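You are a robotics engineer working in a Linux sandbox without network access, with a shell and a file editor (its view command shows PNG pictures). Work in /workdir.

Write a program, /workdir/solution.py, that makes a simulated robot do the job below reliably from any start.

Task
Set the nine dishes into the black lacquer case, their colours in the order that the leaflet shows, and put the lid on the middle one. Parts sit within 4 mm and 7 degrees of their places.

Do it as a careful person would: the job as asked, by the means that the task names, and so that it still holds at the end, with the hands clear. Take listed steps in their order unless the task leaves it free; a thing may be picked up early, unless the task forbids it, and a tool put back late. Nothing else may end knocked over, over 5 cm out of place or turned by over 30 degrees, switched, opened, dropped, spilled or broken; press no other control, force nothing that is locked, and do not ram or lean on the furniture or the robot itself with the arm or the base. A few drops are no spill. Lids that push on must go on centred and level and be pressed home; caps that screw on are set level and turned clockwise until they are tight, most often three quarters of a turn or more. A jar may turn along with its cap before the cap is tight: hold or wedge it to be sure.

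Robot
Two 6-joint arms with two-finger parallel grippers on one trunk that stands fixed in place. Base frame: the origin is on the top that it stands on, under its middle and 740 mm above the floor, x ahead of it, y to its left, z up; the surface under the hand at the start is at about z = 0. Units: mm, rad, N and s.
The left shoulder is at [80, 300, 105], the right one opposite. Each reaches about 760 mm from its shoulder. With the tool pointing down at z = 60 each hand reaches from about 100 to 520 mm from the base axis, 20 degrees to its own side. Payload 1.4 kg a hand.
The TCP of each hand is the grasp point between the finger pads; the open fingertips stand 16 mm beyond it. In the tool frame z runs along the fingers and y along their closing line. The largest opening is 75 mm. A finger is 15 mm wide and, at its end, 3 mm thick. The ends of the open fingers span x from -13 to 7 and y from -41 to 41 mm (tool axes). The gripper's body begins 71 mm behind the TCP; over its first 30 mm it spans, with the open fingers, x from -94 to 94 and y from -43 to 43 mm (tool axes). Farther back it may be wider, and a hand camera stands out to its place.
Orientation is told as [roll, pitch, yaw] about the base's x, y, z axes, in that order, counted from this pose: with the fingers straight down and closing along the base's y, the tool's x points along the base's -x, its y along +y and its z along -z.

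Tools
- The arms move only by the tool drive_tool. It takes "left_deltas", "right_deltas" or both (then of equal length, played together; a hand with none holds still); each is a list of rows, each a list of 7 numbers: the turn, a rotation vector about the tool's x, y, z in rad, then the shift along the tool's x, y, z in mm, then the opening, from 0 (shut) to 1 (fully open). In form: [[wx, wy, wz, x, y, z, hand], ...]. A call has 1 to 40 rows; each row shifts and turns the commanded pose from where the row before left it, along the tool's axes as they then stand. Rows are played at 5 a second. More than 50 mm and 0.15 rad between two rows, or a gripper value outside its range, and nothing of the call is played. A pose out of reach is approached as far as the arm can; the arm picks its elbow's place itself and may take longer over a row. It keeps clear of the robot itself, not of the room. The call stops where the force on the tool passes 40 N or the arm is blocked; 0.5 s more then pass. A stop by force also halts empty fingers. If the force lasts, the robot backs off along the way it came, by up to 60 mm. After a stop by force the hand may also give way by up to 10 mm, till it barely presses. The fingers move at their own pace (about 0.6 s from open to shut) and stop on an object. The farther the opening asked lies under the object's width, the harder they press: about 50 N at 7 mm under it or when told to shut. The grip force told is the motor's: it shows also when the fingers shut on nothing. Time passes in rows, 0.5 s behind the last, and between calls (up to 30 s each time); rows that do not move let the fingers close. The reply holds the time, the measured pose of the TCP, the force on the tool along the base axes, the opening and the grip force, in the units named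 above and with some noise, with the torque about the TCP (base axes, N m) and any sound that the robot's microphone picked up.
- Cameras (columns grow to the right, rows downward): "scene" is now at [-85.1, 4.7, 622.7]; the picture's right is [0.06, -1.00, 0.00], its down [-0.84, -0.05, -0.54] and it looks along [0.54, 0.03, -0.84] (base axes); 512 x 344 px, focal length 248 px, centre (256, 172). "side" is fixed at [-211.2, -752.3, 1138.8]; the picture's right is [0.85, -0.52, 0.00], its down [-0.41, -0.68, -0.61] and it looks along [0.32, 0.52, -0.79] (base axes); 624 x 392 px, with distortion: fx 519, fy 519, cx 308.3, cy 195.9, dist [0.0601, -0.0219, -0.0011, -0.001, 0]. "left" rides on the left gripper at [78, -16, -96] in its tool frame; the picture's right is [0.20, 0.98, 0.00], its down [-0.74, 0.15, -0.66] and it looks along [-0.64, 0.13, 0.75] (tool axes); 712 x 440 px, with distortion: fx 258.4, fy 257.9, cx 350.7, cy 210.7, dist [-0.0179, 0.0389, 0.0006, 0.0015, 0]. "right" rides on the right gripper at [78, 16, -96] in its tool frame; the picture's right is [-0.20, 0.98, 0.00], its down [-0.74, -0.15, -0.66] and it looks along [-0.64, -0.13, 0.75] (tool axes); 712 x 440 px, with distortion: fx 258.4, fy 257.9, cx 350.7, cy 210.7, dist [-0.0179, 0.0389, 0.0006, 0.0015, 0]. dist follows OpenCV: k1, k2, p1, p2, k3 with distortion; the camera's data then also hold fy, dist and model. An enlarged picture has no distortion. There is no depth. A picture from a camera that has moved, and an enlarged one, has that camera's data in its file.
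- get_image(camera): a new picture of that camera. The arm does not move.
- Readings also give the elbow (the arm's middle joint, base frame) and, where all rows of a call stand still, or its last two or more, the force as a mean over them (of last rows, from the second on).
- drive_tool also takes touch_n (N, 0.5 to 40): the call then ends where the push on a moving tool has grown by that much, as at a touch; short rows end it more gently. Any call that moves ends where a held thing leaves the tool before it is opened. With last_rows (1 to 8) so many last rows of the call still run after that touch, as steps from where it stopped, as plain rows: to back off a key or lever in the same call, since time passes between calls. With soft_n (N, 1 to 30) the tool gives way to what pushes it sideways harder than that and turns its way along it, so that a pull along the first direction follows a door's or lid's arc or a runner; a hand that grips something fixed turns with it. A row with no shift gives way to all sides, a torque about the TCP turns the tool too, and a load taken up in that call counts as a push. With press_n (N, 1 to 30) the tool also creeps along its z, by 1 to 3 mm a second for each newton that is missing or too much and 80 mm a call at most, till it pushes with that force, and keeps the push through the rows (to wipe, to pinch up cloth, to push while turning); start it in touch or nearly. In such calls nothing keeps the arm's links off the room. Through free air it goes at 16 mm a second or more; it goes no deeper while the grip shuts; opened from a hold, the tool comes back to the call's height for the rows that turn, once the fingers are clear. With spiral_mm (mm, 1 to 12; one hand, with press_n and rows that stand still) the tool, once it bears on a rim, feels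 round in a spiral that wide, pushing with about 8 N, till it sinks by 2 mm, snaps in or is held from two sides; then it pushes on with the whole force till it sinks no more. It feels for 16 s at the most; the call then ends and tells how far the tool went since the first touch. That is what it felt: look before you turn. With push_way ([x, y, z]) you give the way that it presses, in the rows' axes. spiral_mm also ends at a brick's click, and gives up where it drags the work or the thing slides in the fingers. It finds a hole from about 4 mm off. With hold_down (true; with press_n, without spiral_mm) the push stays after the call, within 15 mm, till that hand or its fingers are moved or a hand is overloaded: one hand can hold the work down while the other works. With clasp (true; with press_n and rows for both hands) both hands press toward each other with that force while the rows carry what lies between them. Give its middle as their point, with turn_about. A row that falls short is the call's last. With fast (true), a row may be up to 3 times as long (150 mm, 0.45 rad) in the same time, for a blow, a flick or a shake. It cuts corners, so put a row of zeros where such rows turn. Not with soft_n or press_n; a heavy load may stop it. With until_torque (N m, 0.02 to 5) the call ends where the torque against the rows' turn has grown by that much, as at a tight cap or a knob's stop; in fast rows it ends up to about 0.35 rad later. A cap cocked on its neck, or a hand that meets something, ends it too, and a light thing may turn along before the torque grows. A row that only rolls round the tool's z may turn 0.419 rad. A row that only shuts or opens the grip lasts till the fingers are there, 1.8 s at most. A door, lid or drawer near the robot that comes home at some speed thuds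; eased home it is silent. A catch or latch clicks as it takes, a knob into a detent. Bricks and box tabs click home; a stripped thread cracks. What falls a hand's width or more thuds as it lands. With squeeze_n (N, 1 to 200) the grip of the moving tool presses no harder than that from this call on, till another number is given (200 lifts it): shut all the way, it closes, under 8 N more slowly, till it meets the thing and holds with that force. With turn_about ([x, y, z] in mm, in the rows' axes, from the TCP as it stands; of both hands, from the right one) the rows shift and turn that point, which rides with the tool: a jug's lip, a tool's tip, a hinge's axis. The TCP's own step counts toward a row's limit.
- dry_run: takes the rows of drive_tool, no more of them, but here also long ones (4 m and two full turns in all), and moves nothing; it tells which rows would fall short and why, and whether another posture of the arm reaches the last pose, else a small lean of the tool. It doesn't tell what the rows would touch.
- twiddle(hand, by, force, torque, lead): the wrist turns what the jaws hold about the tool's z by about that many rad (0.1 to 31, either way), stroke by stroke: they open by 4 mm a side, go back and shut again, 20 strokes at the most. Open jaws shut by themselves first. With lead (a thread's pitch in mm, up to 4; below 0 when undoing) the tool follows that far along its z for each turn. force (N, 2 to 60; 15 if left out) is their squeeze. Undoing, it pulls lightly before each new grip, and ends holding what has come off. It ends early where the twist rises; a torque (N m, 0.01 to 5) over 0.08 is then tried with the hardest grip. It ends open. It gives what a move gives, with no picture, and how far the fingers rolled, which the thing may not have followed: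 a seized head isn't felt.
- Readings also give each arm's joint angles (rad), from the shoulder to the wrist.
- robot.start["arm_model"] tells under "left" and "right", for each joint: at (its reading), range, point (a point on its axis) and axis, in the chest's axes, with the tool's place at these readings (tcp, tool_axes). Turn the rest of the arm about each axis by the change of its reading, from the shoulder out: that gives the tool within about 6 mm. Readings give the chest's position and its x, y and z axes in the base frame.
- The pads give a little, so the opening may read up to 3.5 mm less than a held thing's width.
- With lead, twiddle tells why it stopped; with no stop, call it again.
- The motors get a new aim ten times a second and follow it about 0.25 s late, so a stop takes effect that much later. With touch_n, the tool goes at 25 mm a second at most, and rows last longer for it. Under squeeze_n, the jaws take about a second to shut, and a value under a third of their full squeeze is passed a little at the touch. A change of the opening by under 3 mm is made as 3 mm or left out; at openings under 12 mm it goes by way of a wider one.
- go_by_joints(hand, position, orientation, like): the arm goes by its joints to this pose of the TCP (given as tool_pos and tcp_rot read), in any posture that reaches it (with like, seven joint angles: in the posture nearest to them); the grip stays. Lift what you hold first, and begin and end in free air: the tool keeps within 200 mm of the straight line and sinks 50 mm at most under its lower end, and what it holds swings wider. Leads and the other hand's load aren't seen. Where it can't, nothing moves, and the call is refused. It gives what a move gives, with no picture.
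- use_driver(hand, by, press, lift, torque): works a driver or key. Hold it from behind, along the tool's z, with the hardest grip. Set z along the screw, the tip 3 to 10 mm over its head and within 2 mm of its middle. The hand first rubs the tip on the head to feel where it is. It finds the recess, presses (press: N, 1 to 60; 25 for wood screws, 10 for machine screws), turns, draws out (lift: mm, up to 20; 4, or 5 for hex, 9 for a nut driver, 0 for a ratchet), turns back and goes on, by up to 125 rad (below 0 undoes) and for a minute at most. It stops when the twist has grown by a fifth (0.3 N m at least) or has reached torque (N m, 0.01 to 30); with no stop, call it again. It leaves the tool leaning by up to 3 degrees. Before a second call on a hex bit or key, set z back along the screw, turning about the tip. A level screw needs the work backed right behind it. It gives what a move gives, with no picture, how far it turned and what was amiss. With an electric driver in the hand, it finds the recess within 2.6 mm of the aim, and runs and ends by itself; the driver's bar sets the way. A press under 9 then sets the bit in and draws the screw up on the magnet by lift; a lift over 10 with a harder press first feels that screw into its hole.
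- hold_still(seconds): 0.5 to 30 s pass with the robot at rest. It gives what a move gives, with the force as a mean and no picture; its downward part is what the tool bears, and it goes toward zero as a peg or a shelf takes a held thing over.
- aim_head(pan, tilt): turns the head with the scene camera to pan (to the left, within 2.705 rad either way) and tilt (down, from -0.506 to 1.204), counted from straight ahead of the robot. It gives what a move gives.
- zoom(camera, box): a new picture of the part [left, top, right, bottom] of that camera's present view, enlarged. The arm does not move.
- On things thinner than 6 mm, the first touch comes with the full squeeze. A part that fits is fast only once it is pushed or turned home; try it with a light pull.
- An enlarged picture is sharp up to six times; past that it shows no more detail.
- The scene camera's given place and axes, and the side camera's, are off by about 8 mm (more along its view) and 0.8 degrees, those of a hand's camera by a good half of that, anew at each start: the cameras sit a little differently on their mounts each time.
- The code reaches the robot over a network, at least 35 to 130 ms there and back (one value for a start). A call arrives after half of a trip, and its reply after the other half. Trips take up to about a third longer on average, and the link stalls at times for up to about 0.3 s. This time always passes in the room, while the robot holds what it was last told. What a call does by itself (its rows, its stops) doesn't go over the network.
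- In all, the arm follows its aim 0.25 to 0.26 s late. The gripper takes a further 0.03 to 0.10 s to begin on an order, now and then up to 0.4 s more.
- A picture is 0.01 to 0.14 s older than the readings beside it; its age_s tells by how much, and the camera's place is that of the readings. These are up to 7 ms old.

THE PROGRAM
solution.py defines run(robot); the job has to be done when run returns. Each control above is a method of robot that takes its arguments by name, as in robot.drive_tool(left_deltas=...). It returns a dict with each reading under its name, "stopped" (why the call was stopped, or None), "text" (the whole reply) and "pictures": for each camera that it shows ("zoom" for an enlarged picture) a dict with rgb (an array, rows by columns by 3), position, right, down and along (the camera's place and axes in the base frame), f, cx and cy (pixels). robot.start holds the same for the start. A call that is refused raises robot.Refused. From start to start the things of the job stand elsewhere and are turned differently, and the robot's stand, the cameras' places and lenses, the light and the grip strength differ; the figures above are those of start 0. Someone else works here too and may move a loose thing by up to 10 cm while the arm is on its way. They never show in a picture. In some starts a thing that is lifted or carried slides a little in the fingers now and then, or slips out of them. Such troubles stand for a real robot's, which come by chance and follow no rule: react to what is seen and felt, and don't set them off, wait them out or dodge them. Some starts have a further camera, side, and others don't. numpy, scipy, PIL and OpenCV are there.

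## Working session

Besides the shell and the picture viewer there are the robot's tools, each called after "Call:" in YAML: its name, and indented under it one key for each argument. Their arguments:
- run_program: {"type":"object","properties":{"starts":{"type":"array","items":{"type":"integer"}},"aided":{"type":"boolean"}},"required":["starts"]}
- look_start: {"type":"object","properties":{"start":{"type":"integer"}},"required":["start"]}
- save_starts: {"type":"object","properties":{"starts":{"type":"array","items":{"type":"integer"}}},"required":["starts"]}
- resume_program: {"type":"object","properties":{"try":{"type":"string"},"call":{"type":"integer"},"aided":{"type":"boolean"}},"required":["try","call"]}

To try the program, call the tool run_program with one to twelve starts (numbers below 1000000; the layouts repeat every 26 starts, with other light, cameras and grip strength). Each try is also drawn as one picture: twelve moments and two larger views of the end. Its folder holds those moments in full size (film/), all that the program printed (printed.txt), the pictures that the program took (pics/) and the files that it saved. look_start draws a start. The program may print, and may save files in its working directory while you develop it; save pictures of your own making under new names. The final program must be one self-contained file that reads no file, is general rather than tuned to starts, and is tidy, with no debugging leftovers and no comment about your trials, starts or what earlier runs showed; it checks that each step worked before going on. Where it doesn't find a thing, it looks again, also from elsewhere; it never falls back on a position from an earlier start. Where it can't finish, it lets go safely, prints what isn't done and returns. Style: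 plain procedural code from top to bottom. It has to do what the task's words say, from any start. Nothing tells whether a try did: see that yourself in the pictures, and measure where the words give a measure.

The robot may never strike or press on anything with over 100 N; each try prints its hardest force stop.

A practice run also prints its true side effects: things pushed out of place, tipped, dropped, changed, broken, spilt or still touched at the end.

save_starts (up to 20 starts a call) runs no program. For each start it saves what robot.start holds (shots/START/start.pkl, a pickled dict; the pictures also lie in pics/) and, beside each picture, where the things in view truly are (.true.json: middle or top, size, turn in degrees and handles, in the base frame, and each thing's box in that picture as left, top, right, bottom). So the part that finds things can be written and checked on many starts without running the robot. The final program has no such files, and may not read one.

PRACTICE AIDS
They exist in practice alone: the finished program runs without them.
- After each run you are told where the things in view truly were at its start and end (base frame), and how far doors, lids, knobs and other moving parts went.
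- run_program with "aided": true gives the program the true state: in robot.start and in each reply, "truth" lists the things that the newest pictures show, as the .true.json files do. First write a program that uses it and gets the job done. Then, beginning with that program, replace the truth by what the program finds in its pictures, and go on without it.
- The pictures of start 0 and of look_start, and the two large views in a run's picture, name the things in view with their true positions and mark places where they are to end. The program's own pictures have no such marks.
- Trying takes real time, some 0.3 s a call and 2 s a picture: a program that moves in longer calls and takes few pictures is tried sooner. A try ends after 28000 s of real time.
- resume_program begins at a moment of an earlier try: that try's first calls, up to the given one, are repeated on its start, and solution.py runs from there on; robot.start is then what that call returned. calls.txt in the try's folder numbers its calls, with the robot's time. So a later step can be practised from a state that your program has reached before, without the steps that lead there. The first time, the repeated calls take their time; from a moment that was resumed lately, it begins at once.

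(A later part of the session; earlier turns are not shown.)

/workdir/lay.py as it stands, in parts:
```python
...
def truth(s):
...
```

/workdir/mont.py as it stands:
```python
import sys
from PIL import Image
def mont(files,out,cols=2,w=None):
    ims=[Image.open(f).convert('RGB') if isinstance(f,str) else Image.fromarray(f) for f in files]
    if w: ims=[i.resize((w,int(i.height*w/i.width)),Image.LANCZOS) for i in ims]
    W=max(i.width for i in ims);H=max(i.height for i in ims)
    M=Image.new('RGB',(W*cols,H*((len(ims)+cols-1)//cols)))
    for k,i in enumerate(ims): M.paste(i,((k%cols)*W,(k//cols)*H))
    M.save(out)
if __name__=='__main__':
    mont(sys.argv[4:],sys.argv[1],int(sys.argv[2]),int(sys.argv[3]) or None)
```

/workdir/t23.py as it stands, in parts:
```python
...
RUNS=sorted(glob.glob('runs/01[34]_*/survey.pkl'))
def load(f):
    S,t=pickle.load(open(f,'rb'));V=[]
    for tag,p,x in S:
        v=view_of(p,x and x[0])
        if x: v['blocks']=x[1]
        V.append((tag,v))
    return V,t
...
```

```bash
cd /workdir && cat src/h_handling.py exp6.py devlog.py build.sh dev.py
```

```text
# ---------------------------------------------------------------- looking with a hand's camera

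def calibrate_camera(arm):
    """Find how the hand's camera truly sits from where the fingers show in its picture."""
    picture = arm["robot"].get_image(camera=arm["side"])["pictures"][arm["side"]]
    view = view_of(picture, arm["mount"])
    pose, quality, _ = locate(view, fingers_shape(arm["opening"]), np.eye(4), spread_of(4.5, 0.007))
    if quality > 0.7:
        arm["mount"] = inverse(pose) @ arm["mount"]
    return quality > 0.7


def hand_view(arm):
    picture = arm["robot"].get_image(camera=arm["side"])["pictures"][arm["side"]]
    tool = tool_of(arm)
    view = view_of(picture, tool @ arm["mount"])
    view["blocks"] = [planes_of(carry(tool, solid)) for solid in fingers_shape(arm["opening"])["solids"]]
    return view


def behind(view, shape, pose):
    """The view with one more thing that may hide others."""
    return view | {"blocks": view["blocks"] + blocks_at(shape, pose)}


def sight(view, shape, prior, spreads):
    """A thing's pose in a view, sought ever wider round the prior; None where it does not show."""
    for spread in spreads:
        pose, quality, _ = locate(view, shape, prior, spread)
        if quality > 0.47 + 0.014 * spread[0]:
            return pose
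    return None


def filled_case(world):
    """The case with all that sits in it, as one shape."""
    return joined([(SHAPES["case"], np.eye(4))] + [(SHAPES[part["kind"]], part["seat"])
                                                   for part in world["parts"] if part["seat"] is not None])


def look_at_held(arm, view, just_taken=False):
    """Measure anew how the part lies in the fingers if it has slid; tells whether it is still there."""
    kind, tool = arm["held"]["kind"], tool_of(arm)
    if abs(arm["opening"] - WIDTHS[kind]) > min(4, 0.6 * WIDTHS[kind]):
        return False
    before = tool @ inverse(arm["grip"])
    fits = [locate(view, SHAPES[kind], before, np.array(spread)) for spread in
            ([0.1, 0.1, 0.1, 0.002, 0.002, 0.002], [1.5, 0.7, 1.5, 0.03, 0.03, 0.015], [6, 1, 6, 0.04, 0.15, 0.04])]
    merits = np.array([fit[1] for fit in fits]) - [just_taken, 0.05, 0.1]
    pose, quality, _ = fits[merits.argmax()]
    if merits.argmax() > 0:
        arm["grip"] = inverse(pose) @ tool
    return quality > 0.35


def look_into_case(world, arm, case, spreads):
    """The case's pose as the hand's camera sees it past the held part; None if either is missing."""
    view = hand_view(arm)
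    held = behind(view, SHAPES[arm["held"]["kind"]], tool_of(arm) @ inverse(arm["grip"]))
    case = sight(held, filled_case(world), case, spreads)
    if case is None or not look_at_held(arm, behind(view, filled_case(world), case)):
        return None
    return case


# ---------------------------------------------------------------- taking and placing

WIDTHS = {"ring": 56.5, "bowl": 2.7, "lid": 16.0}
OPENINGS = {"ring": 75.0, "bowl": 20.0, "lid": 45.0}
HOVER = {"ring": 29.0, "bowl": 19.0, "lid": 28.0}
STAGES = {"ring": [(46, 2.6), (19, 2.2), (7, 1.5), (-2, 1.7)], "bowl": [(46, 2.6), (22, 2.4), (7, 1.3), (-2, 1.5)],
          "lid": [(13, 1.2), (-4, 2.0)]}
SQUEEZE = 45


def carried(pose):
    """A part's pose, raised to where it passes over the others."""
    return raised(pose, max(CARRY_HEIGHT - pose[2, 3], 28))


def corner_miss(kind, pose, goal):
    """How far the corners of a part's foot stand sideways from where they should."""
    foot = SHAPES[kind]["hull"] * [1, 1, 0]
    return np.linalg.norm((carry(pose, foot) - carry(goal, foot))[:, :2], axis=1).max()


def take(world, arm, part, pose, grip):
    """Grip a part and lift it; tells whether the hand holds it."""
    kind, shape = part["kind"], SHAPES[part["kind"]]
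    arm["hand"] = OPENINGS[kind] / 75
    if not swing(arm, raised(carried(pose), -10) @ grip):
        return False
    others, nearby = filled_case(world), inverse(pose) @ world["case"]
    seen = sight(behind(hand_view(arm), others, pose @ nearby), shape, pose, [spread_of(8, 0.06), spread_of(16, 0.12)])
    if seen is None:
        return False
    pose = learn_errors(arm, seen, pose)
    for above, limit in ((HOVER[kind], 3.0), (0, 2.0)):
        for _ in range(3):
            glide(arm, pose @ frame([0, 0, above]) @ grip)
            pose = sight(behind(hand_view(arm), others, pose @ nearby), shape, pose, [spread_of(3, 0.03), spread_of(8, 0.1)])
            if pose is None:
                return False
            miss = np.linalg.norm(step_between(pose @ frame([0, 0, above]) @ grip, tool_of(arm))[:3])
            if miss < limit:
                break
        if miss > 2.5 * limit:
            return False
    set_fingers(arm, 0, SQUEEZE)
    arm["held"], arm["grip"] = part, inverse(pose) @ tool_of(arm)
    glide(arm, carried(pose) @ arm["grip"], 12.0)
    return look_at_held(arm, hand_view(arm), True)


def let_go(arm):
    """Ease off, open the fingers and draw the hand up; gives the pose at which the part was left."""
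    kind, pose = arm["held"]["kind"], tool_of(arm) @ inverse(arm["grip"])
    send(arm, [arm["joints"] + arm["lead"].mean(0)] * 2)
    set_fingers(arm, WIDTHS[kind] + 13)
    arm["held"] = None
    glide(arm, raised(tool_of(arm), HOVER[kind] + 8))
    return pose


def set_down(arm, pose):
    """Stand the held part on a free spot; gives its pose there, or None."""
    if not swing(arm, carried(pose) @ arm["grip"]) or not look_at_held(arm, hand_view(arm)):
        return None
    glide(arm, raised(pose, 16) @ arm["grip"])
    for depth in (4, 10, 16):
        glide(arm, raised(pose, -depth) @ arm["grip"], 4.0, False)
        if (tool_of(arm) @ inverse(arm["grip"]))[2, 3] > pose[2, 3] - depth + 6:
            break
    return let_go(arm)


def set_in(world, arm, place):
    """Lower the held part into its place, lining it up on the way; gives the pose in the case where it is left, or None."""
    part, kind = arm["held"], arm["held"]["kind"]
    if not swing(arm, carried(world["case"] @ place) @ arm["grip"]):
        return None
    case = look_into_case(world, arm, world["case"], [spread_of(6, 0.03), spread_of(14, 0.07)])
    if case is None:
        return None
    case = learn_errors(arm, case, world["case"])
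    stage, last = 0, len(STAGES[kind]) - 1
    for attempt in range(24):
        above, limit = STAGES[kind][stage]
        glide(arm, case @ raised(place, above) @ arm["grip"], 5.0, stage < last)
        case = look_into_case(world, arm, case, [spread_of(1.5, 0.012), spread_of(5, 0.03)])
        if case is None:
            return None
        now = inverse(case) @ tool_of(arm) @ inverse(arm["grip"])
        note("stage", part["name"], above, step_between(place, now), corner_miss(kind, now, place))
        lined_up = corner_miss(kind, now, place) < limit * (1 + attempt / 20)
        height = now[2, 3] - place[2, 3]
        if stage == last and lined_up and height < 2 + attempt / 15:
            break
        if stage == last or height > above + 6:
            stage = max(stage - 1, 0)
        elif lined_up:
            stage += 1
    else:
        return None
    pose = let_go(arm)
    view = hand_view(arm)
    case = sight(behind(view, SHAPES[kind], pose), filled_case(world), case, [spread_of(2, 0.015), spread_of(5, 0.03)])
    if case is None:
        return now
    pose = sight(behind(view, filled_case(world), case), SHAPES[kind], case @ now, [spread_of(2, 0.03), spread_of(5, 0.1)])
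    return now if pose is None else inverse(case) @ pose


def park(arm, bearing=1.3):
    """Raise the hand, swing it aside and bring its command into step with the aim that is kept here."""
    sign = 1 if arm["side"] == "left" else -1
    tool = tool_of(arm)
    low = carry(tool @ inverse(arm["grip"]), [0, 0, 0])[2] if arm["held"] else tool[2, 3] - 16
    if low < CARRY_HEIGHT - 8:
        glide(arm, raised(tool, CARRY_HEIGHT - low))
    place = arm["chain"]["points"][0] * [1, 1, 0] + [330 * np.cos(bearing), 330 * sign * np.sin(bearing), 130]
    swing(arm, pointing_down(place, sign * bearing, 0.3))
    if arm["adrift"]:
        regain_aim(arm)


def run(robot):
    robot=Spy(robot);t={x['name']:x for x in robot.start['truth']}
    arms=[arm_of(robot,s) for s in('left','right')]
    world=dict(arms=arms,case=tp(t['lacquer case']),parts=[dict(name=n,index=i,kind='ring' if i<8 else 'bowl' if i==8 else 'lid',seat=None,failed=[]) for i,n in enumerate(NAMES)])
    try:
        for a in arms: calibrate_camera(a);park(a)
        for _ in range(24):
            part=next((p for p in world['parts'] if p['seat'] is None),None)
            if part is None: break
            t.update({x['name']:x for x in robot.get_image(camera='scene')['truth']})
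            if part['name'] not in t: print('unseen');break
            world['case']=tp(t['lacquer case']);part['pose']=tp(t[part['name']]);k=part['kind'];i=part['index']
            place=place_of(i) if i<9 else world['parts'][8]['seat']@frame([0,0,BOWL_HEIGHT-LID_PLUG])
            goals=twins(k,world['case']@place)
            m=best_move(world,part,twins(k,part['pose']),goals);relay=m is None
            if relay:
                sp=[np.array([x,y,0.]) for x in range(120,260,20) for y in range(-200,201,20)]
                sp=[s for s in sp if all(np.linalg.norm(s[:2]-u['centre'][:2])>(175 if 'case' in n else 115) for n,u in t.items() if n in NAMES or 'case' in n) and np.linalg.norm(s[:2]-[30,0])>150 and np.linalg.norm(abs(s[:2])-[60,300])>190]
                sp.sort(key=lambda s:np.linalg.norm(s-part['pose'][:3,3]))
                m=relay_move(world,part,goals,sp)
            if m is None: print(part['name'],'no plan');break
            a=m['arm'];print(part['name'],a['side'],m['index'],round(m['merit'],2),'relay' if relay else '')
            if not take(world,a,part,m['start'],m['grip']):
                print('TAKE FAILED',a['opening'])
                part['failed'].append((a['side'],m['index']))
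                if a['held']: let_go(a)
            elif relay: print('set down',set_down(a,m['goal'])[:3,3].round(),m['goal'][:3,3])
            else:
                s=step_between(m['grip'],a['grip']);print(' opening',a['opening'],'grip off',s[:3].round(1),np.degrees(s[3:]).round(1))
                place=inverse(world['case'])@m['goal'];now=set_in(world,a,place)
                if now is None:
                    print('SEAT FAILED',a['opening'])
                    if a['opening']>.5*WIDTHS[k]: break
                    a['held']=None;park(a);continue
                note('left',part['name'],0,step_between(place,now),corner_miss(k,now,place))
                part['seat']=place if i<8 else upright([*now[:2,3],place[2,3]],yaw_of(now))
            park(a)
            p=robot.get_image(camera='scene')['pictures']['scene'];v=view_of(p);u=project(v,world['case'][:3,3])
            z=robot.zoom(camera='scene',box=[u[0]-66,u[1]-48,u[0]+66,u[1]+40]);NOTES.append(('zoom',z['pictures']['zoom'],STATE['truth']))
        print('\n'*3)
        for n in NAMES: print(n,true_rel(n),' '*120)
    finally: dump(truth=t)
import pickle,time
LOG=[];NOTES=[];MOVES=[];STATE={'truth':None}
def tp(t): return upright([*t['centre'][:2],t['centre'][2]-t['size'][2]/2],np.radians(t['yaw']))
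def true_rel(name):
    t={x['name']:x for x in STATE['truth'] or []}
    if name not in t or 'lacquer case' not in t: return ''
    i=NAMES.index(name);s=step_between(tp(t['lacquer case'])@place_of(i),tp(t[name]))
    return f"T {s[:3].round(1)} tilt {t[name]['tilt']} yaw {np.degrees(wrapped(s[5],EIGHTH)):.0f}"
def note(*a):
    NOTES.append(a)
    if a[0] in('stage','left'): print(a[0],a[1][:6],a[2],np.round(a[3][:3],1),np.degrees(a[3][3:]).round(1),round(a[4],1),true_rel(a[1]))
    else: print(*a)
_locate=locate
def locate(view,shape,prior,spread):
    r=_locate(view,shape,prior,spread)
    LOG.append(dict(pic=view.get('pic'),pose=view['pose'],blocks=view['blocks'],shape=next((k for k,s in SHAPES.items() if s is shape),shape),prior=prior,spread=spread,r=r,note=len(NOTES),truth=STATE['truth']))
    return r
_view_of=view_of
def view_of(picture,pose=None):
    return _view_of(picture,pose)|{'pic':picture}
_follow=follow
def follow(arm,path,free=True):
    q0=arm['joints'];r=_follow(arm,path,free)
    MOVES.append(dict(side=arm['side'],q0=q0,path=path,q=arm['joints'],aim=arm['aim'],free=free,ok=r,held=bool(arm['held']),lead=arm['lead'].copy(),note=len(NOTES),opening=arm['opening']))
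    if not r: print('STOPPED',arm['side'],tool_of(arm)[:3,3].round())
    return r
class Spy:
    def __init__(s,r): s.r=r;s.start=r.start;s.Refused=r.Refused;STATE['truth']=r.start.get('truth')
    def __getattr__(s,n):
        def f(**k):
            x=getattr(s.r,n)(**k)
            if x.get('pictures') and 'truth' in x: STATE['truth']=x['truth']
            if x.get('stopped'): print('STOP',n,x['stopped'])
            return x
        return f
def dump(**kw): pickle.dump(dict(log=LOG,notes=NOTES,moves=MOVES,**kw),open('log.pkl','wb'))
NAMES=['carrot dish','cucumber dish','egg yolk dish','beef dish','egg white dish','pepper dish','mushroom dish','radish dish','wheat wrap dish','inlaid lid']
#!/bin/bash
cat "$@" > solution.py
import glob,pickle,time,sys
for f in ('a_head','b_shapes','c_vision','d_kin','e_motion','f_search','g_plan','h_handling'): exec(compile(open(f'/workdir/src/{f}.py').read(),f,'exec'))
from mont import mont
def drawfit(view,shape,pose,im=None,k=2,col=(0,255,255)):
    if im is None: im=cv2.resize(np.uint8(255*(view['rgb']/255)**.75),None,fx=k,fy=k,interpolation=cv2.INTER_CUBIC)
    e=visible_edges(view,shape,pose)
    for a,b,c,w in zip(e['a'],e['b'],e['across'],e['width']):
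        for s in ((-.5,.5) if w else (0,)):
            u=(project(view,carry(pose,np.array([a,a+(b-a)*.6])+s*w*c))+.5)*k-.5
            cv2.polylines(im,[np.int32(u*16)],False,col,1,cv2.LINE_AA,4)
    return im
def crop(view,shape,pose,im,k=2,size=400):
    u=(project(view,carry(pose,shape['hull']))+.5)*k;c=(u.max(0)+u.min(0))/2;r=(u.max(0)-u.min(0)).max()*.62
    return cv2.warpAffine(im,np.array([[size/2/r,0,size/2-c[0]*size/2/r],[0,size/2/r,size/2-c[1]*size/2/r]]),(size,size),flags=cv2.INTER_CUBIC)
def kind_of(n): return 'case' if 'case' in n else 'lid' if 'lid' in n else 'bowl' if 'wrap' in n else None if ('board' in n or 'leaf' in n or 'grill' in n) else 'ring'
def true_pose(t): return upright([*t['centre'][:2],t['centre'][2]-t['size'][2]/2],np.radians(t['yaw']))
```

```bash
cd /workdir && cat t23.py t27.py t28.py t29.py exp7.py lay.py mont.py show.py t13.py
```

```text
from dev import *
RUNS=sorted(glob.glob('runs/01[34]_*/survey.pkl'))
def load(f):
    S,t=pickle.load(open(f,'rb'));V=[]
    for tag,p,x in S:
        v=view_of(p,x and x[0])
        if x: v['blocks']=x[1]
        V.append((tag,v))
    return V,t
if __name__=='__main__':
  np.set_printoptions(precision=2,suppress=True,linewidth=200)
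  for f in RUNS[:int(sys.argv[1])]:
    V,t=load(f);print(f)
    for tag,v in V:
        if tag not in('tile380','tile-380','tile0'): continue
        c=np.array([285,int(tag[4:]),7.])
        for k,per,cnt in (('ring',2*np.pi,16),('bowl',EIGHTH,3),('lid',EIGHTH,3),('case',EIGHTH,2)):
            if (k=='case')!=(tag=='tile0'): continue
            t0=time.time();P,sc=likely_poses(v,SHAPES[k],c*[1,1,k!='case'],per,cnt);t1=time.time();o=[]
            for p,s in zip(P,sc):
                e,q,_=locate(v,SHAPES[k],p,spread_of(4,.1,.08,5) if k!='case' else spread_of(4,.02,.05,6))
                n=min((n for n in t if kind_of(n)),key=lambda n:np.linalg.norm(true_pose(t[n])[:2,3]-e[:2,3]));d=step_between(true_pose(t[n]),e)
                ok=kind_of(n)==k and np.linalg.norm(d[:2])<25 and abs(wrapped(d[5],per))<.15
                o.append(f"{s:.2f}/{q:.2f}"+(':'+n[:2]+n[4] if ok else ''))
            print(' ',tag,k,f"{t1-t0:.1f}s {time.time()-t1:.1f}s",*o)
from t23 import *
NAMES=['carrot dish','cucumber dish','egg yolk dish','beef dish','egg white dish','pepper dish','mushroom dish','radish dish','wheat wrap dish','inlaid lid']
FIX=pickle.load(open('FIX.pkl','rb'));np.set_printoptions(precision=2,suppress=True,linewidth=200);L=[];DD={};HH={}
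for f in RUNS:
    V,t=load(f);W=dict(V);w=W['wide'];cam=w['pose']
    pose,q,_=locate(w,joined([(SHAPES['plates'],inverse(cam))]),cam,spread_of(8,.014,rise=12));fix=cam@inverse(pose)
    v=W['tile0']|{'pose':fix@cam};c=likely_poses(v,SHAPES['case'],np.array([285,0,0.]),EIGHTH,1)[0];c,qc,_=locate(v,SHAPES['case'],c,spread_of(6,.02,.05,8))
    fix=frame([60,0,0])@frame(axes=turn([0,(c[2,3]+1.7)/(c[0,3]-60),0]))@frame([-60,0,0])@fix
    E=fix@inverse(FIX[f]);pts=np.array([[300,0,0],[300,450,0],[300,-450,0.]]);print(f[14:16],'%.2f'%q,(carry(E,pts)-pts).round(0).tolist(),end=' ')
    for tag,v in V:
        if tag!='hand': v['pose']=fix@v['pose']
    t0=time.time();page=find_page(w);T=t['nine dishes leaflet'];d=step_between(upright([*T['centre'][:2],0],np.radians(T['yaw']))@frame([0,-96,6],turn([PAGE_SLOPE,0,0])),page)
    page,qp,_=locate(W['leaflet'],SHAPES['page'],page,spread_of(3,.01))
    fig=figure_on(W['leaflet'],page);print('%.1fs'%(time.time()-t0),d[:3].round(),'%.2f'%qp,np.round(fig,1),np.round(figure_on(w,page),1))
    paper=tint_of(np.percentile(sample(W['leaflet']['rgb'],project(w:=W['leaflet'],carry(page,np.array([[[x,y,0.] for x in range(-180,181,20) for y in (20,50,70)]]))))[0],70,axis=0))
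    L.append(figure_tints(W['oct'],page,fig)-paper)
    for n in NAMES:
        T=true_pose(t[n]);k=kind_of(n)
        for tag,v in V:
            if tag in('tile380','tile-380') and in_picture(v,project(v,T[:3,3]),15):
                e,q,_=locate(v,SHAPES[k],T,spread_of(4,.1,.08,5))
                if q>.85: DD.setdefault(n,[]).append(food_tint(v,k,e)-paper)
L=np.array(L)
for i,n in enumerate(NAMES): print(n[:9].ljust(9),np.mean(DD[n],0),np.std(DD[n],0),len(DD[n]),*((L[:,i].mean(0),L[:,i].std(0)) if i<8 else ()))
M=np.array([np.mean(DD[n],0) for n in NAMES[:8]]);print(np.linalg.norm(L.mean(0)[:,None]-M,axis=2))
from dev import *
NAMES=['carrot dish','cucumber dish','egg yolk dish','beef dish','egg white dish','pepper dish','mushroom dish','radish dish','wheat wrap dish','inlaid lid']
np.set_printoptions(precision=1,suppress=True,linewidth=200);R={};ims=[]
for run in sorted(glob.glob('runs/011_*')):
    L=pickle.load(open(run+'/log.pkl','rb'))
    for nt in L['notes']:
        if nt[0]!='zoom': continue
        v=view_of(nt[1]);t={x['name']:x for x in nt[2]};C=true_pose(t['lacquer case'])
        rel={m:inverse(C)@true_pose(t[m]) for m in NAMES if m in t and np.hypot(*(np.array(t[m]['centre'][:2])-C[:2,3]))<100}
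        if not rel: continue
        nom={m:place_of(NAMES.index(m)) for m in rel}
        comp=joined([(SHAPES['case'],np.eye(4))]+[(SHAPES[kind_of(m)],p) for m,p in nom.items()])
        c=likely_poses(v,comp,C[:3,3],EIGHTH,1)[0];c=min(twins('case',c),key=lambda p:abs(wrapped(yaw_of(p)-yaw_of(C))))
        c,qq,_=locate(v,comp,c,spread_of(6,.02,.04,10))
        w=v
        for m,p in nom.items(): w=behind(w,SHAPES[kind_of(m)],c@p)
        c,qc,cov=locate(w,SHAPES['case'],c,spread_of(3,.01,.02,5))
        for m in rel:
            k=kind_of(m);w=behind(v,SHAPES['case'],c)
            for o,p in nom.items():
                if o!=m and not(k=='lid' and 'wrap' in o): w=behind(w,SHAPES[kind_of(o)],c@p)
            e,q,_=locate(w,SHAPES[k],c@nom[m],spread_of(2.5,.04,.04,3))
            top=np.array([0,0,{'ring':36,'bowl':48,'lid':12}[k]]);ray=carry(inverse(c),v['pose'][:3,3]);x=carry(inverse(c)@e,top);dz=x[2]-top[2]-nom[m][2,3]
            x=x+(x-ray)*(-dz)/(x-ray)[2]
            R.setdefault((run[9:],m,t[m]['tilt']>0),[]).append(np.r_[(x-rel[m][:3,3])[:2],dz,np.degrees(lean_of(inverse(c)@e)),t[m]['tilt'],np.linalg.norm((rel[m]-nom[m])[:2,3]),q*10,qc*10,qq*10])
    im=drawfit(v,comp,c);ims.append(im)
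for k,r in R.items(): print(k[0],k[1][:6].ljust(6),len(r),np.mean(r,0),np.std(r,0)[:4])
A=np.concatenate(list(R.values()));print(A.mean(0),A.std(0))
mont(ims,'m1.png',2,960)
import os;os.environ['OMP_NUM_THREADS']='1';os.environ['OPENBLAS_NUM_THREADS']='1'
from t17 import *
from multiprocessing import Pool
cv2.setNumThreads(1)
X=[d for d in D if kind_of(d['name'])=='ring']
PRE=[prep(d) for d in X]
def one(a):
    sp,home=a;R={'stage':[],'left':[]};key=None
    for d,(w,c) in zip(X,PRE):
        if d['stage']=='left':
            e,q,cov=locate(w,SHAPES['ring'],c@last,np.array(home));R['left'].append(err(d,c,e));continue
        if key!=(d['run'],d['name']): key=(d['run'],d['name']);g=inverse(d['pose'])@d['own']
        e,q,cov=locate(w,SHAPES['ring'],d['pose']@g,np.array(sp));g=inverse(d['pose'])@e;last=inverse(c)@e
        if d['above']<20: R['stage'].append(err(d,c,e))
    np.set_printoptions(precision=2)
    return f"{a} "+' | '.join(f"{k} {np.median(r,0)} rms {np.sqrt(np.mean(np.square(r),0))} max {np.abs(r).max(0)[:3]}" for k,r in R.items())
for s in Pool(2).imap(one,[([.3,.2,.3,.005,.005,.005],[1,1,1,.02,.02,.02]),([.7,.3,.7,.01,.015,.01],[1.5,1.5,1,.03,.03,.03]),([1.5,.7,1.5,.03,.03,.015],[2,2,2,.03,.03,.03]),([2.5,.8,2.5,.03,.05,.03],[2,2,2,.05,.05,.03]),([4,1,4,.04,.08,.04],[4,4,4,.08,.08,.08]),([1,.3,1,.015,.04,.01],[2,2,1,.05,.05,.03])]): print(s)
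def run(robot):
    robot=Spy(robot);S=[]
    arms=[arm_of(robot,s) for s in('left','right')];t={x['name']:x for x in robot.start['truth']}
    def zoom(tag,point,half):
        u=project(wide,np.array(point,float));k=half*wide['focal'][0]/carry(inverse(wide['pose']),np.array(point,float))[2]
        r=robot.zoom(camera='scene',box=[max(0,u[0]-k),max(0,u[1]-.72*k),min(512,u[0]+k),min(344,u[1]+.72*k)]);S.append((tag,r['pictures']['zoom'],None))
    def scene(tag):
        r=robot.get_image(camera='scene');t.update({x['name']:x for x in r['truth']});S.append((tag,r['pictures']['scene'],None));return view_of(r['pictures']['scene'])
    for a in arms: calibrate_camera(a);park(a,1.9)
    robot.aim_head(pan=0,tilt=.92);wide=scene('wide')
    for y in (380,0,-380): zoom(f'tile{y}',(285,y,20),260)
    rgb=wide['rgb'];lo=rgb[...,2];m=((lo>.55*np.percentile(lo[30:150,150:360],95))&(lo>.55*rgb[...,0])).astype(np.uint8);m[:,:110]=0;m[:,400:]=0
    n,lab,st,cen=cv2.connectedComponentsWithStats(cv2.morphologyEx(m,cv2.MORPH_OPEN,np.ones((3,3))));k=1+np.argmax(st[1:,4]*(cen[1:,1]<170));x,y,w,h,_=st[k].astype(float)
    for tag,b in (('leaflet',[x-12,max(0,y-8),x+w+12,y+h+10]),('oct',[x+.4*w,y+.55*h,x+w,y+h+4])): S.append((tag,robot.zoom(camera='scene',box=b)['pictures']['zoom'],None))
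    for a in arms: park(a,1.1)
    wide=scene('wide2')
    for y in (380,-380): zoom(f'tile2{y}',(285,y,20),260)
    for a,sg in zip(arms,(1,-1)):
        for b in (.9,-.2):
            swing(a,pointing_down(a['chain']['points'][0]*[1,1,0]+[210*np.cos(b),210*sg*np.sin(b),140],sg*b,0))
            v=hand_view(a);t.update({x['name']:x for x in STATE['truth']});S.append(('hand',v['pic'],(v['pose'],v['blocks'])))
    pickle.dump((S,t),open('survey.pkl','wb'))
import json,glob,pickle,numpy as np
def truth(s):
    T={}
    for f in glob.glob(f'/workdir/shots/{s}/pics/*.true.json'):
        for t in json.load(open(f))['things']:
            n=t['name']
            if 'board' in n: n+=' L' if t['centre'][1]>0 else ' R'
            T[n]=t
    return T
import sys
from PIL import Image
def mont(files,out,cols=2,w=None):
    ims=[Image.open(f).convert('RGB') if isinstance(f,str) else Image.fromarray(f) for f in files]
    if w: ims=[i.resize((w,int(i.height*w/i.width)),Image.LANCZOS) for i in ims]
    W=max(i.width for i in ims);H=max(i.height for i in ims)
    M=Image.new('RGB',(W*cols,H*((len(ims)+cols-1)//cols)))
    for k,i in enumerate(ims): M.paste(i,((k%cols)*W,(k//cols)*H))
    M.save(out)
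if __name__=='__main__':
    mont(sys.argv[4:],sys.argv[1],int(sys.argv[2]),int(sys.argv[3]) or None)
from dev import *
def entries(run):
    L=pickle.load(open(f'runs/{run}/log.pkl','rb'));P=[]
    for l in L['log']:
        if not P or P[-1]['pic'] is not l['pic']: P.append(dict(pic=l['pic'],fits=[],note=l['note'],truth=l.get('truth')))
        P[-1]['fits'].append(l)
    return L,P
def draw(p,k=2,rows=None):
    im=None;last={}
    for l in p['fits']:
        key=l['shape'] if isinstance(l['shape'],str) else 'x'
        if key not in last or l['r'][1]>last[key]['r'][1]+.05: last[key]=l
    for l,c in zip(last.values(),((0,255,255),(0,255,0),(255,255,0),(255,0,255))):
        v=view_of(l['pic'],l['pose']);v['blocks']=l['blocks'];sh=SHAPES[l['shape']] if isinstance(l['shape'],str) else l['shape']
        im=drawfit(v,sh,l['r'][0],im,k,c)
    cv2.putText(im,' '.join(f"{l['r'][1]:.2f}" for l in p['fits']),(5,20),0,.7,(255,255,255),2)
    return im[:rows] if rows else im
if __name__=='__main__':
    L,P=entries(sys.argv[1])
    if len(sys.argv)<3:
        for i,p in enumerate(P):
            n=L['notes'][p['note']] if p['note']<len(L['notes']) else ('',)
            print(i,' '.join((l['shape'][0] if isinstance(l['shape'],str) else 'x')+f"{l['r'][1]:.2f}" for l in p['fits']),(n[1][:6],n[2]) if n[0] in('stage','left') else '')
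    else: mont([draw(P[int(i)],2,600 if 'dist' in P[int(i)]['pic'] else None) for i in sys.argv[2:]],'m1.png',2,980)
from show import *
ims=[];run=None
for a in sys.argv[1:]:
    if not a.isdigit(): L,P=entries(a);continue
    F=[l for l in P[int(a)]['fits'] if isinstance(l['shape'],str)];l=max(F,key=lambda l:l['r'][1]-.01*l['spread'][0]);sh=SHAPES[l['shape']]
    v=view_of(l['pic'],l['pose']);v['blocks']=l['blocks']
    im=crop(v,sh,l['r'][0],drawfit(v,sh,l['r'][0],None,5),5,640);cv2.putText(im,f"{a} {l['r'][1]:.2f}",(5,25),0,.9,(255,255,255),2);ims.append(im)
mont(ims,'m1.png',3)
```

View /workdir/start0/pics/000_scene.png

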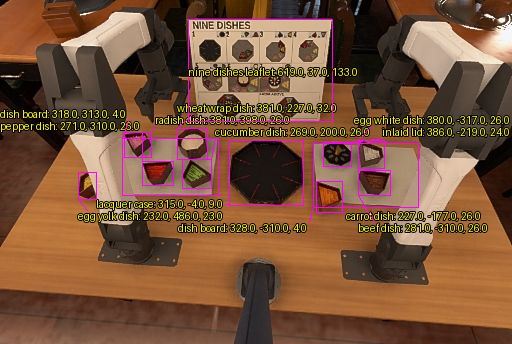

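View /workdir/start0/pics/000_side.png

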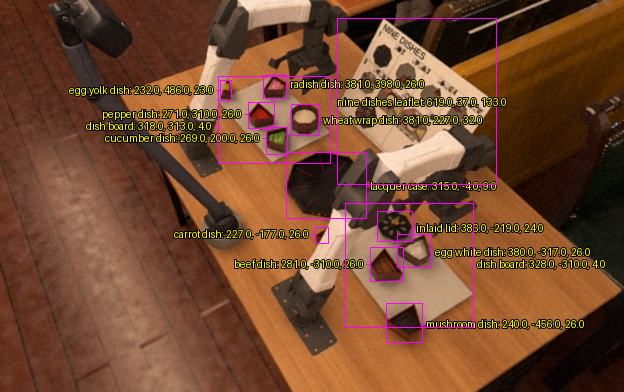

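```bash
cd /workdir && cat > t30.py <<'EOF'
from t23 import *
ims=[]
for f in RUNS:
    V,t=load(f);print(f,[tag for tag,v in V])
for f in (RUNS[0],RUNS[4],RUNS[2]):
    V,t=load(f);W=dict(V)
    ims+= [np.uint8(W['wide']['rgb']),np.uint8(W['wide2']['rgb'])]
mont(ims,'m1.png',2,900)
EOF
python3 t30.py; python3 - <<'EOF'
import sys;sys.path.insert(0,'/workdir')
from lay import *
for s in range(26):
    T=truth(s);print(s,[tuple(int(x) for x in t['centre'][:2]) for n,t in T.items() if ('dish' in n or 'lid' in n) and 'board' not in n and 'leaf' not in n and (abs(t['centre'][1])>420 or t['centre'][0]<215)],len([n for n in T if ('dish' in n or 'lid' in n) and 'board' not in n and 'leaf' not in n]))
EOF
```

```text
runs/013_start32/survey.pkl ['wide', 'tile380', 'tile0', 'tile-380', 'leaflet', 'oct', 'wide2', 'tile2380', 'tile2-380', 'hand', 'hand', 'hand', 'hand']
runs/014_start27/survey.pkl ['wide', 'tile380', 'tile0', 'tile-380', 'leaflet', 'oct', 'wide2', 'tile2380', 'tile2-380', 'hand', 'hand', 'hand', 'hand']
runs/014_start31/survey.pkl ['wide', 'tile380', 'tile0', 'tile-380', 'leaflet', 'oct', 'wide2', 'tile2380', 'tile2-380', 'hand', 'hand', 'hand', 'hand']
runs/014_start34/survey.pkl ['wide', 'tile380', 'tile0', 'tile-380', 'leaflet', 'oct', 'wide2', 'tile2380', 'tile2-380', 'hand', 'hand', 'hand', 'hand']
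runs/014_start42/survey.pkl ['wide', 'tile380', 'tile0', 'tile-380', 'leaflet', 'oct', 'wide2', 'tile2380', 'tile2-380', 'hand', 'hand', 'hand', 'hand']
runs/014_start44/survey.pkl ['wide', 'tile380', 'tile0', 'tile-380', 'leaflet', 'oct', 'wide2', 'tile2380', 'tile2-380', 'hand', 'hand', 'hand', 'hand']
runs/014_start47/survey.pkl ['wide', 'tile380', 'tile0', 'tile-380', 'leaflet', 'oct', 'wide2', 'tile2380', 'tile2-380', 'hand', 'hand', 'hand', 'hand']
runs/014_start61/survey.pkl ['wide', 'tile380', 'tile0', 'tile-380', 'leaflet', 'oct', 'wide2', 'tile2380', 'tile2-380', 'hand', 'hand', 'hand', 'hand']
runs/014_start67/survey.pkl ['wide', 'tile380', 'tile0', 'tile-380', 'leaflet', 'oct', 'wide2', 'tile2380', 'tile2-380', 'hand', 'hand', 'hand', 'hand']
0 [(232, 486), (240, -456)] 10
1 [(180, -264), (208, 421), (258, -521)] 10
2 [(200, 431), (247, -467), (412, 433)] 10
3 [(191, 487), (197, -442)] 10
4 [(235, -452)] 10
5 [(329, 474), (312, -446)] 10
6 [(154, -144), (270, 525), (334, 425)] 10
7 [(327, -469), (341, 457)] 10
8 [(187, -162), (140, 465), (275, -449), (310, 492)] 10
9 [(292, 476), (208, -405), (426, 458)] 10
10 [(372, 475), (326, -469), (205, 458)] 10
11 [(209, 476), (226, -464), (355, 432)] 10
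12 [(206, 449), (220, -439), (315, 470)] 10
13 [(233, 439), (235, -449), (362, 421)] 10
14 [(243, 462), (221, -461)] 10
15 [(213, 375), (157, -478)] 10
16 [(185, 375), (350, 551)] 10
17 [(195, -111), (293, 496), (393, 449)] 10
18 [(257, 539), (430, 422)] 10
19 [(303, 432), (318, -450), (428, 438)] 10
20 [(170, -236), (175, 381), (214, 272), (167, -474)] 10
21 [(209, -191), (224, 474), (332, 453)] 10
22 [(226, 440), (245, -451), (354, 465)] 10
23 [(232, 474), (274, -449)] 10
24 [(352, 465), (313, -475)] 10
25 [(247, 463), (197, -436)] 10
```

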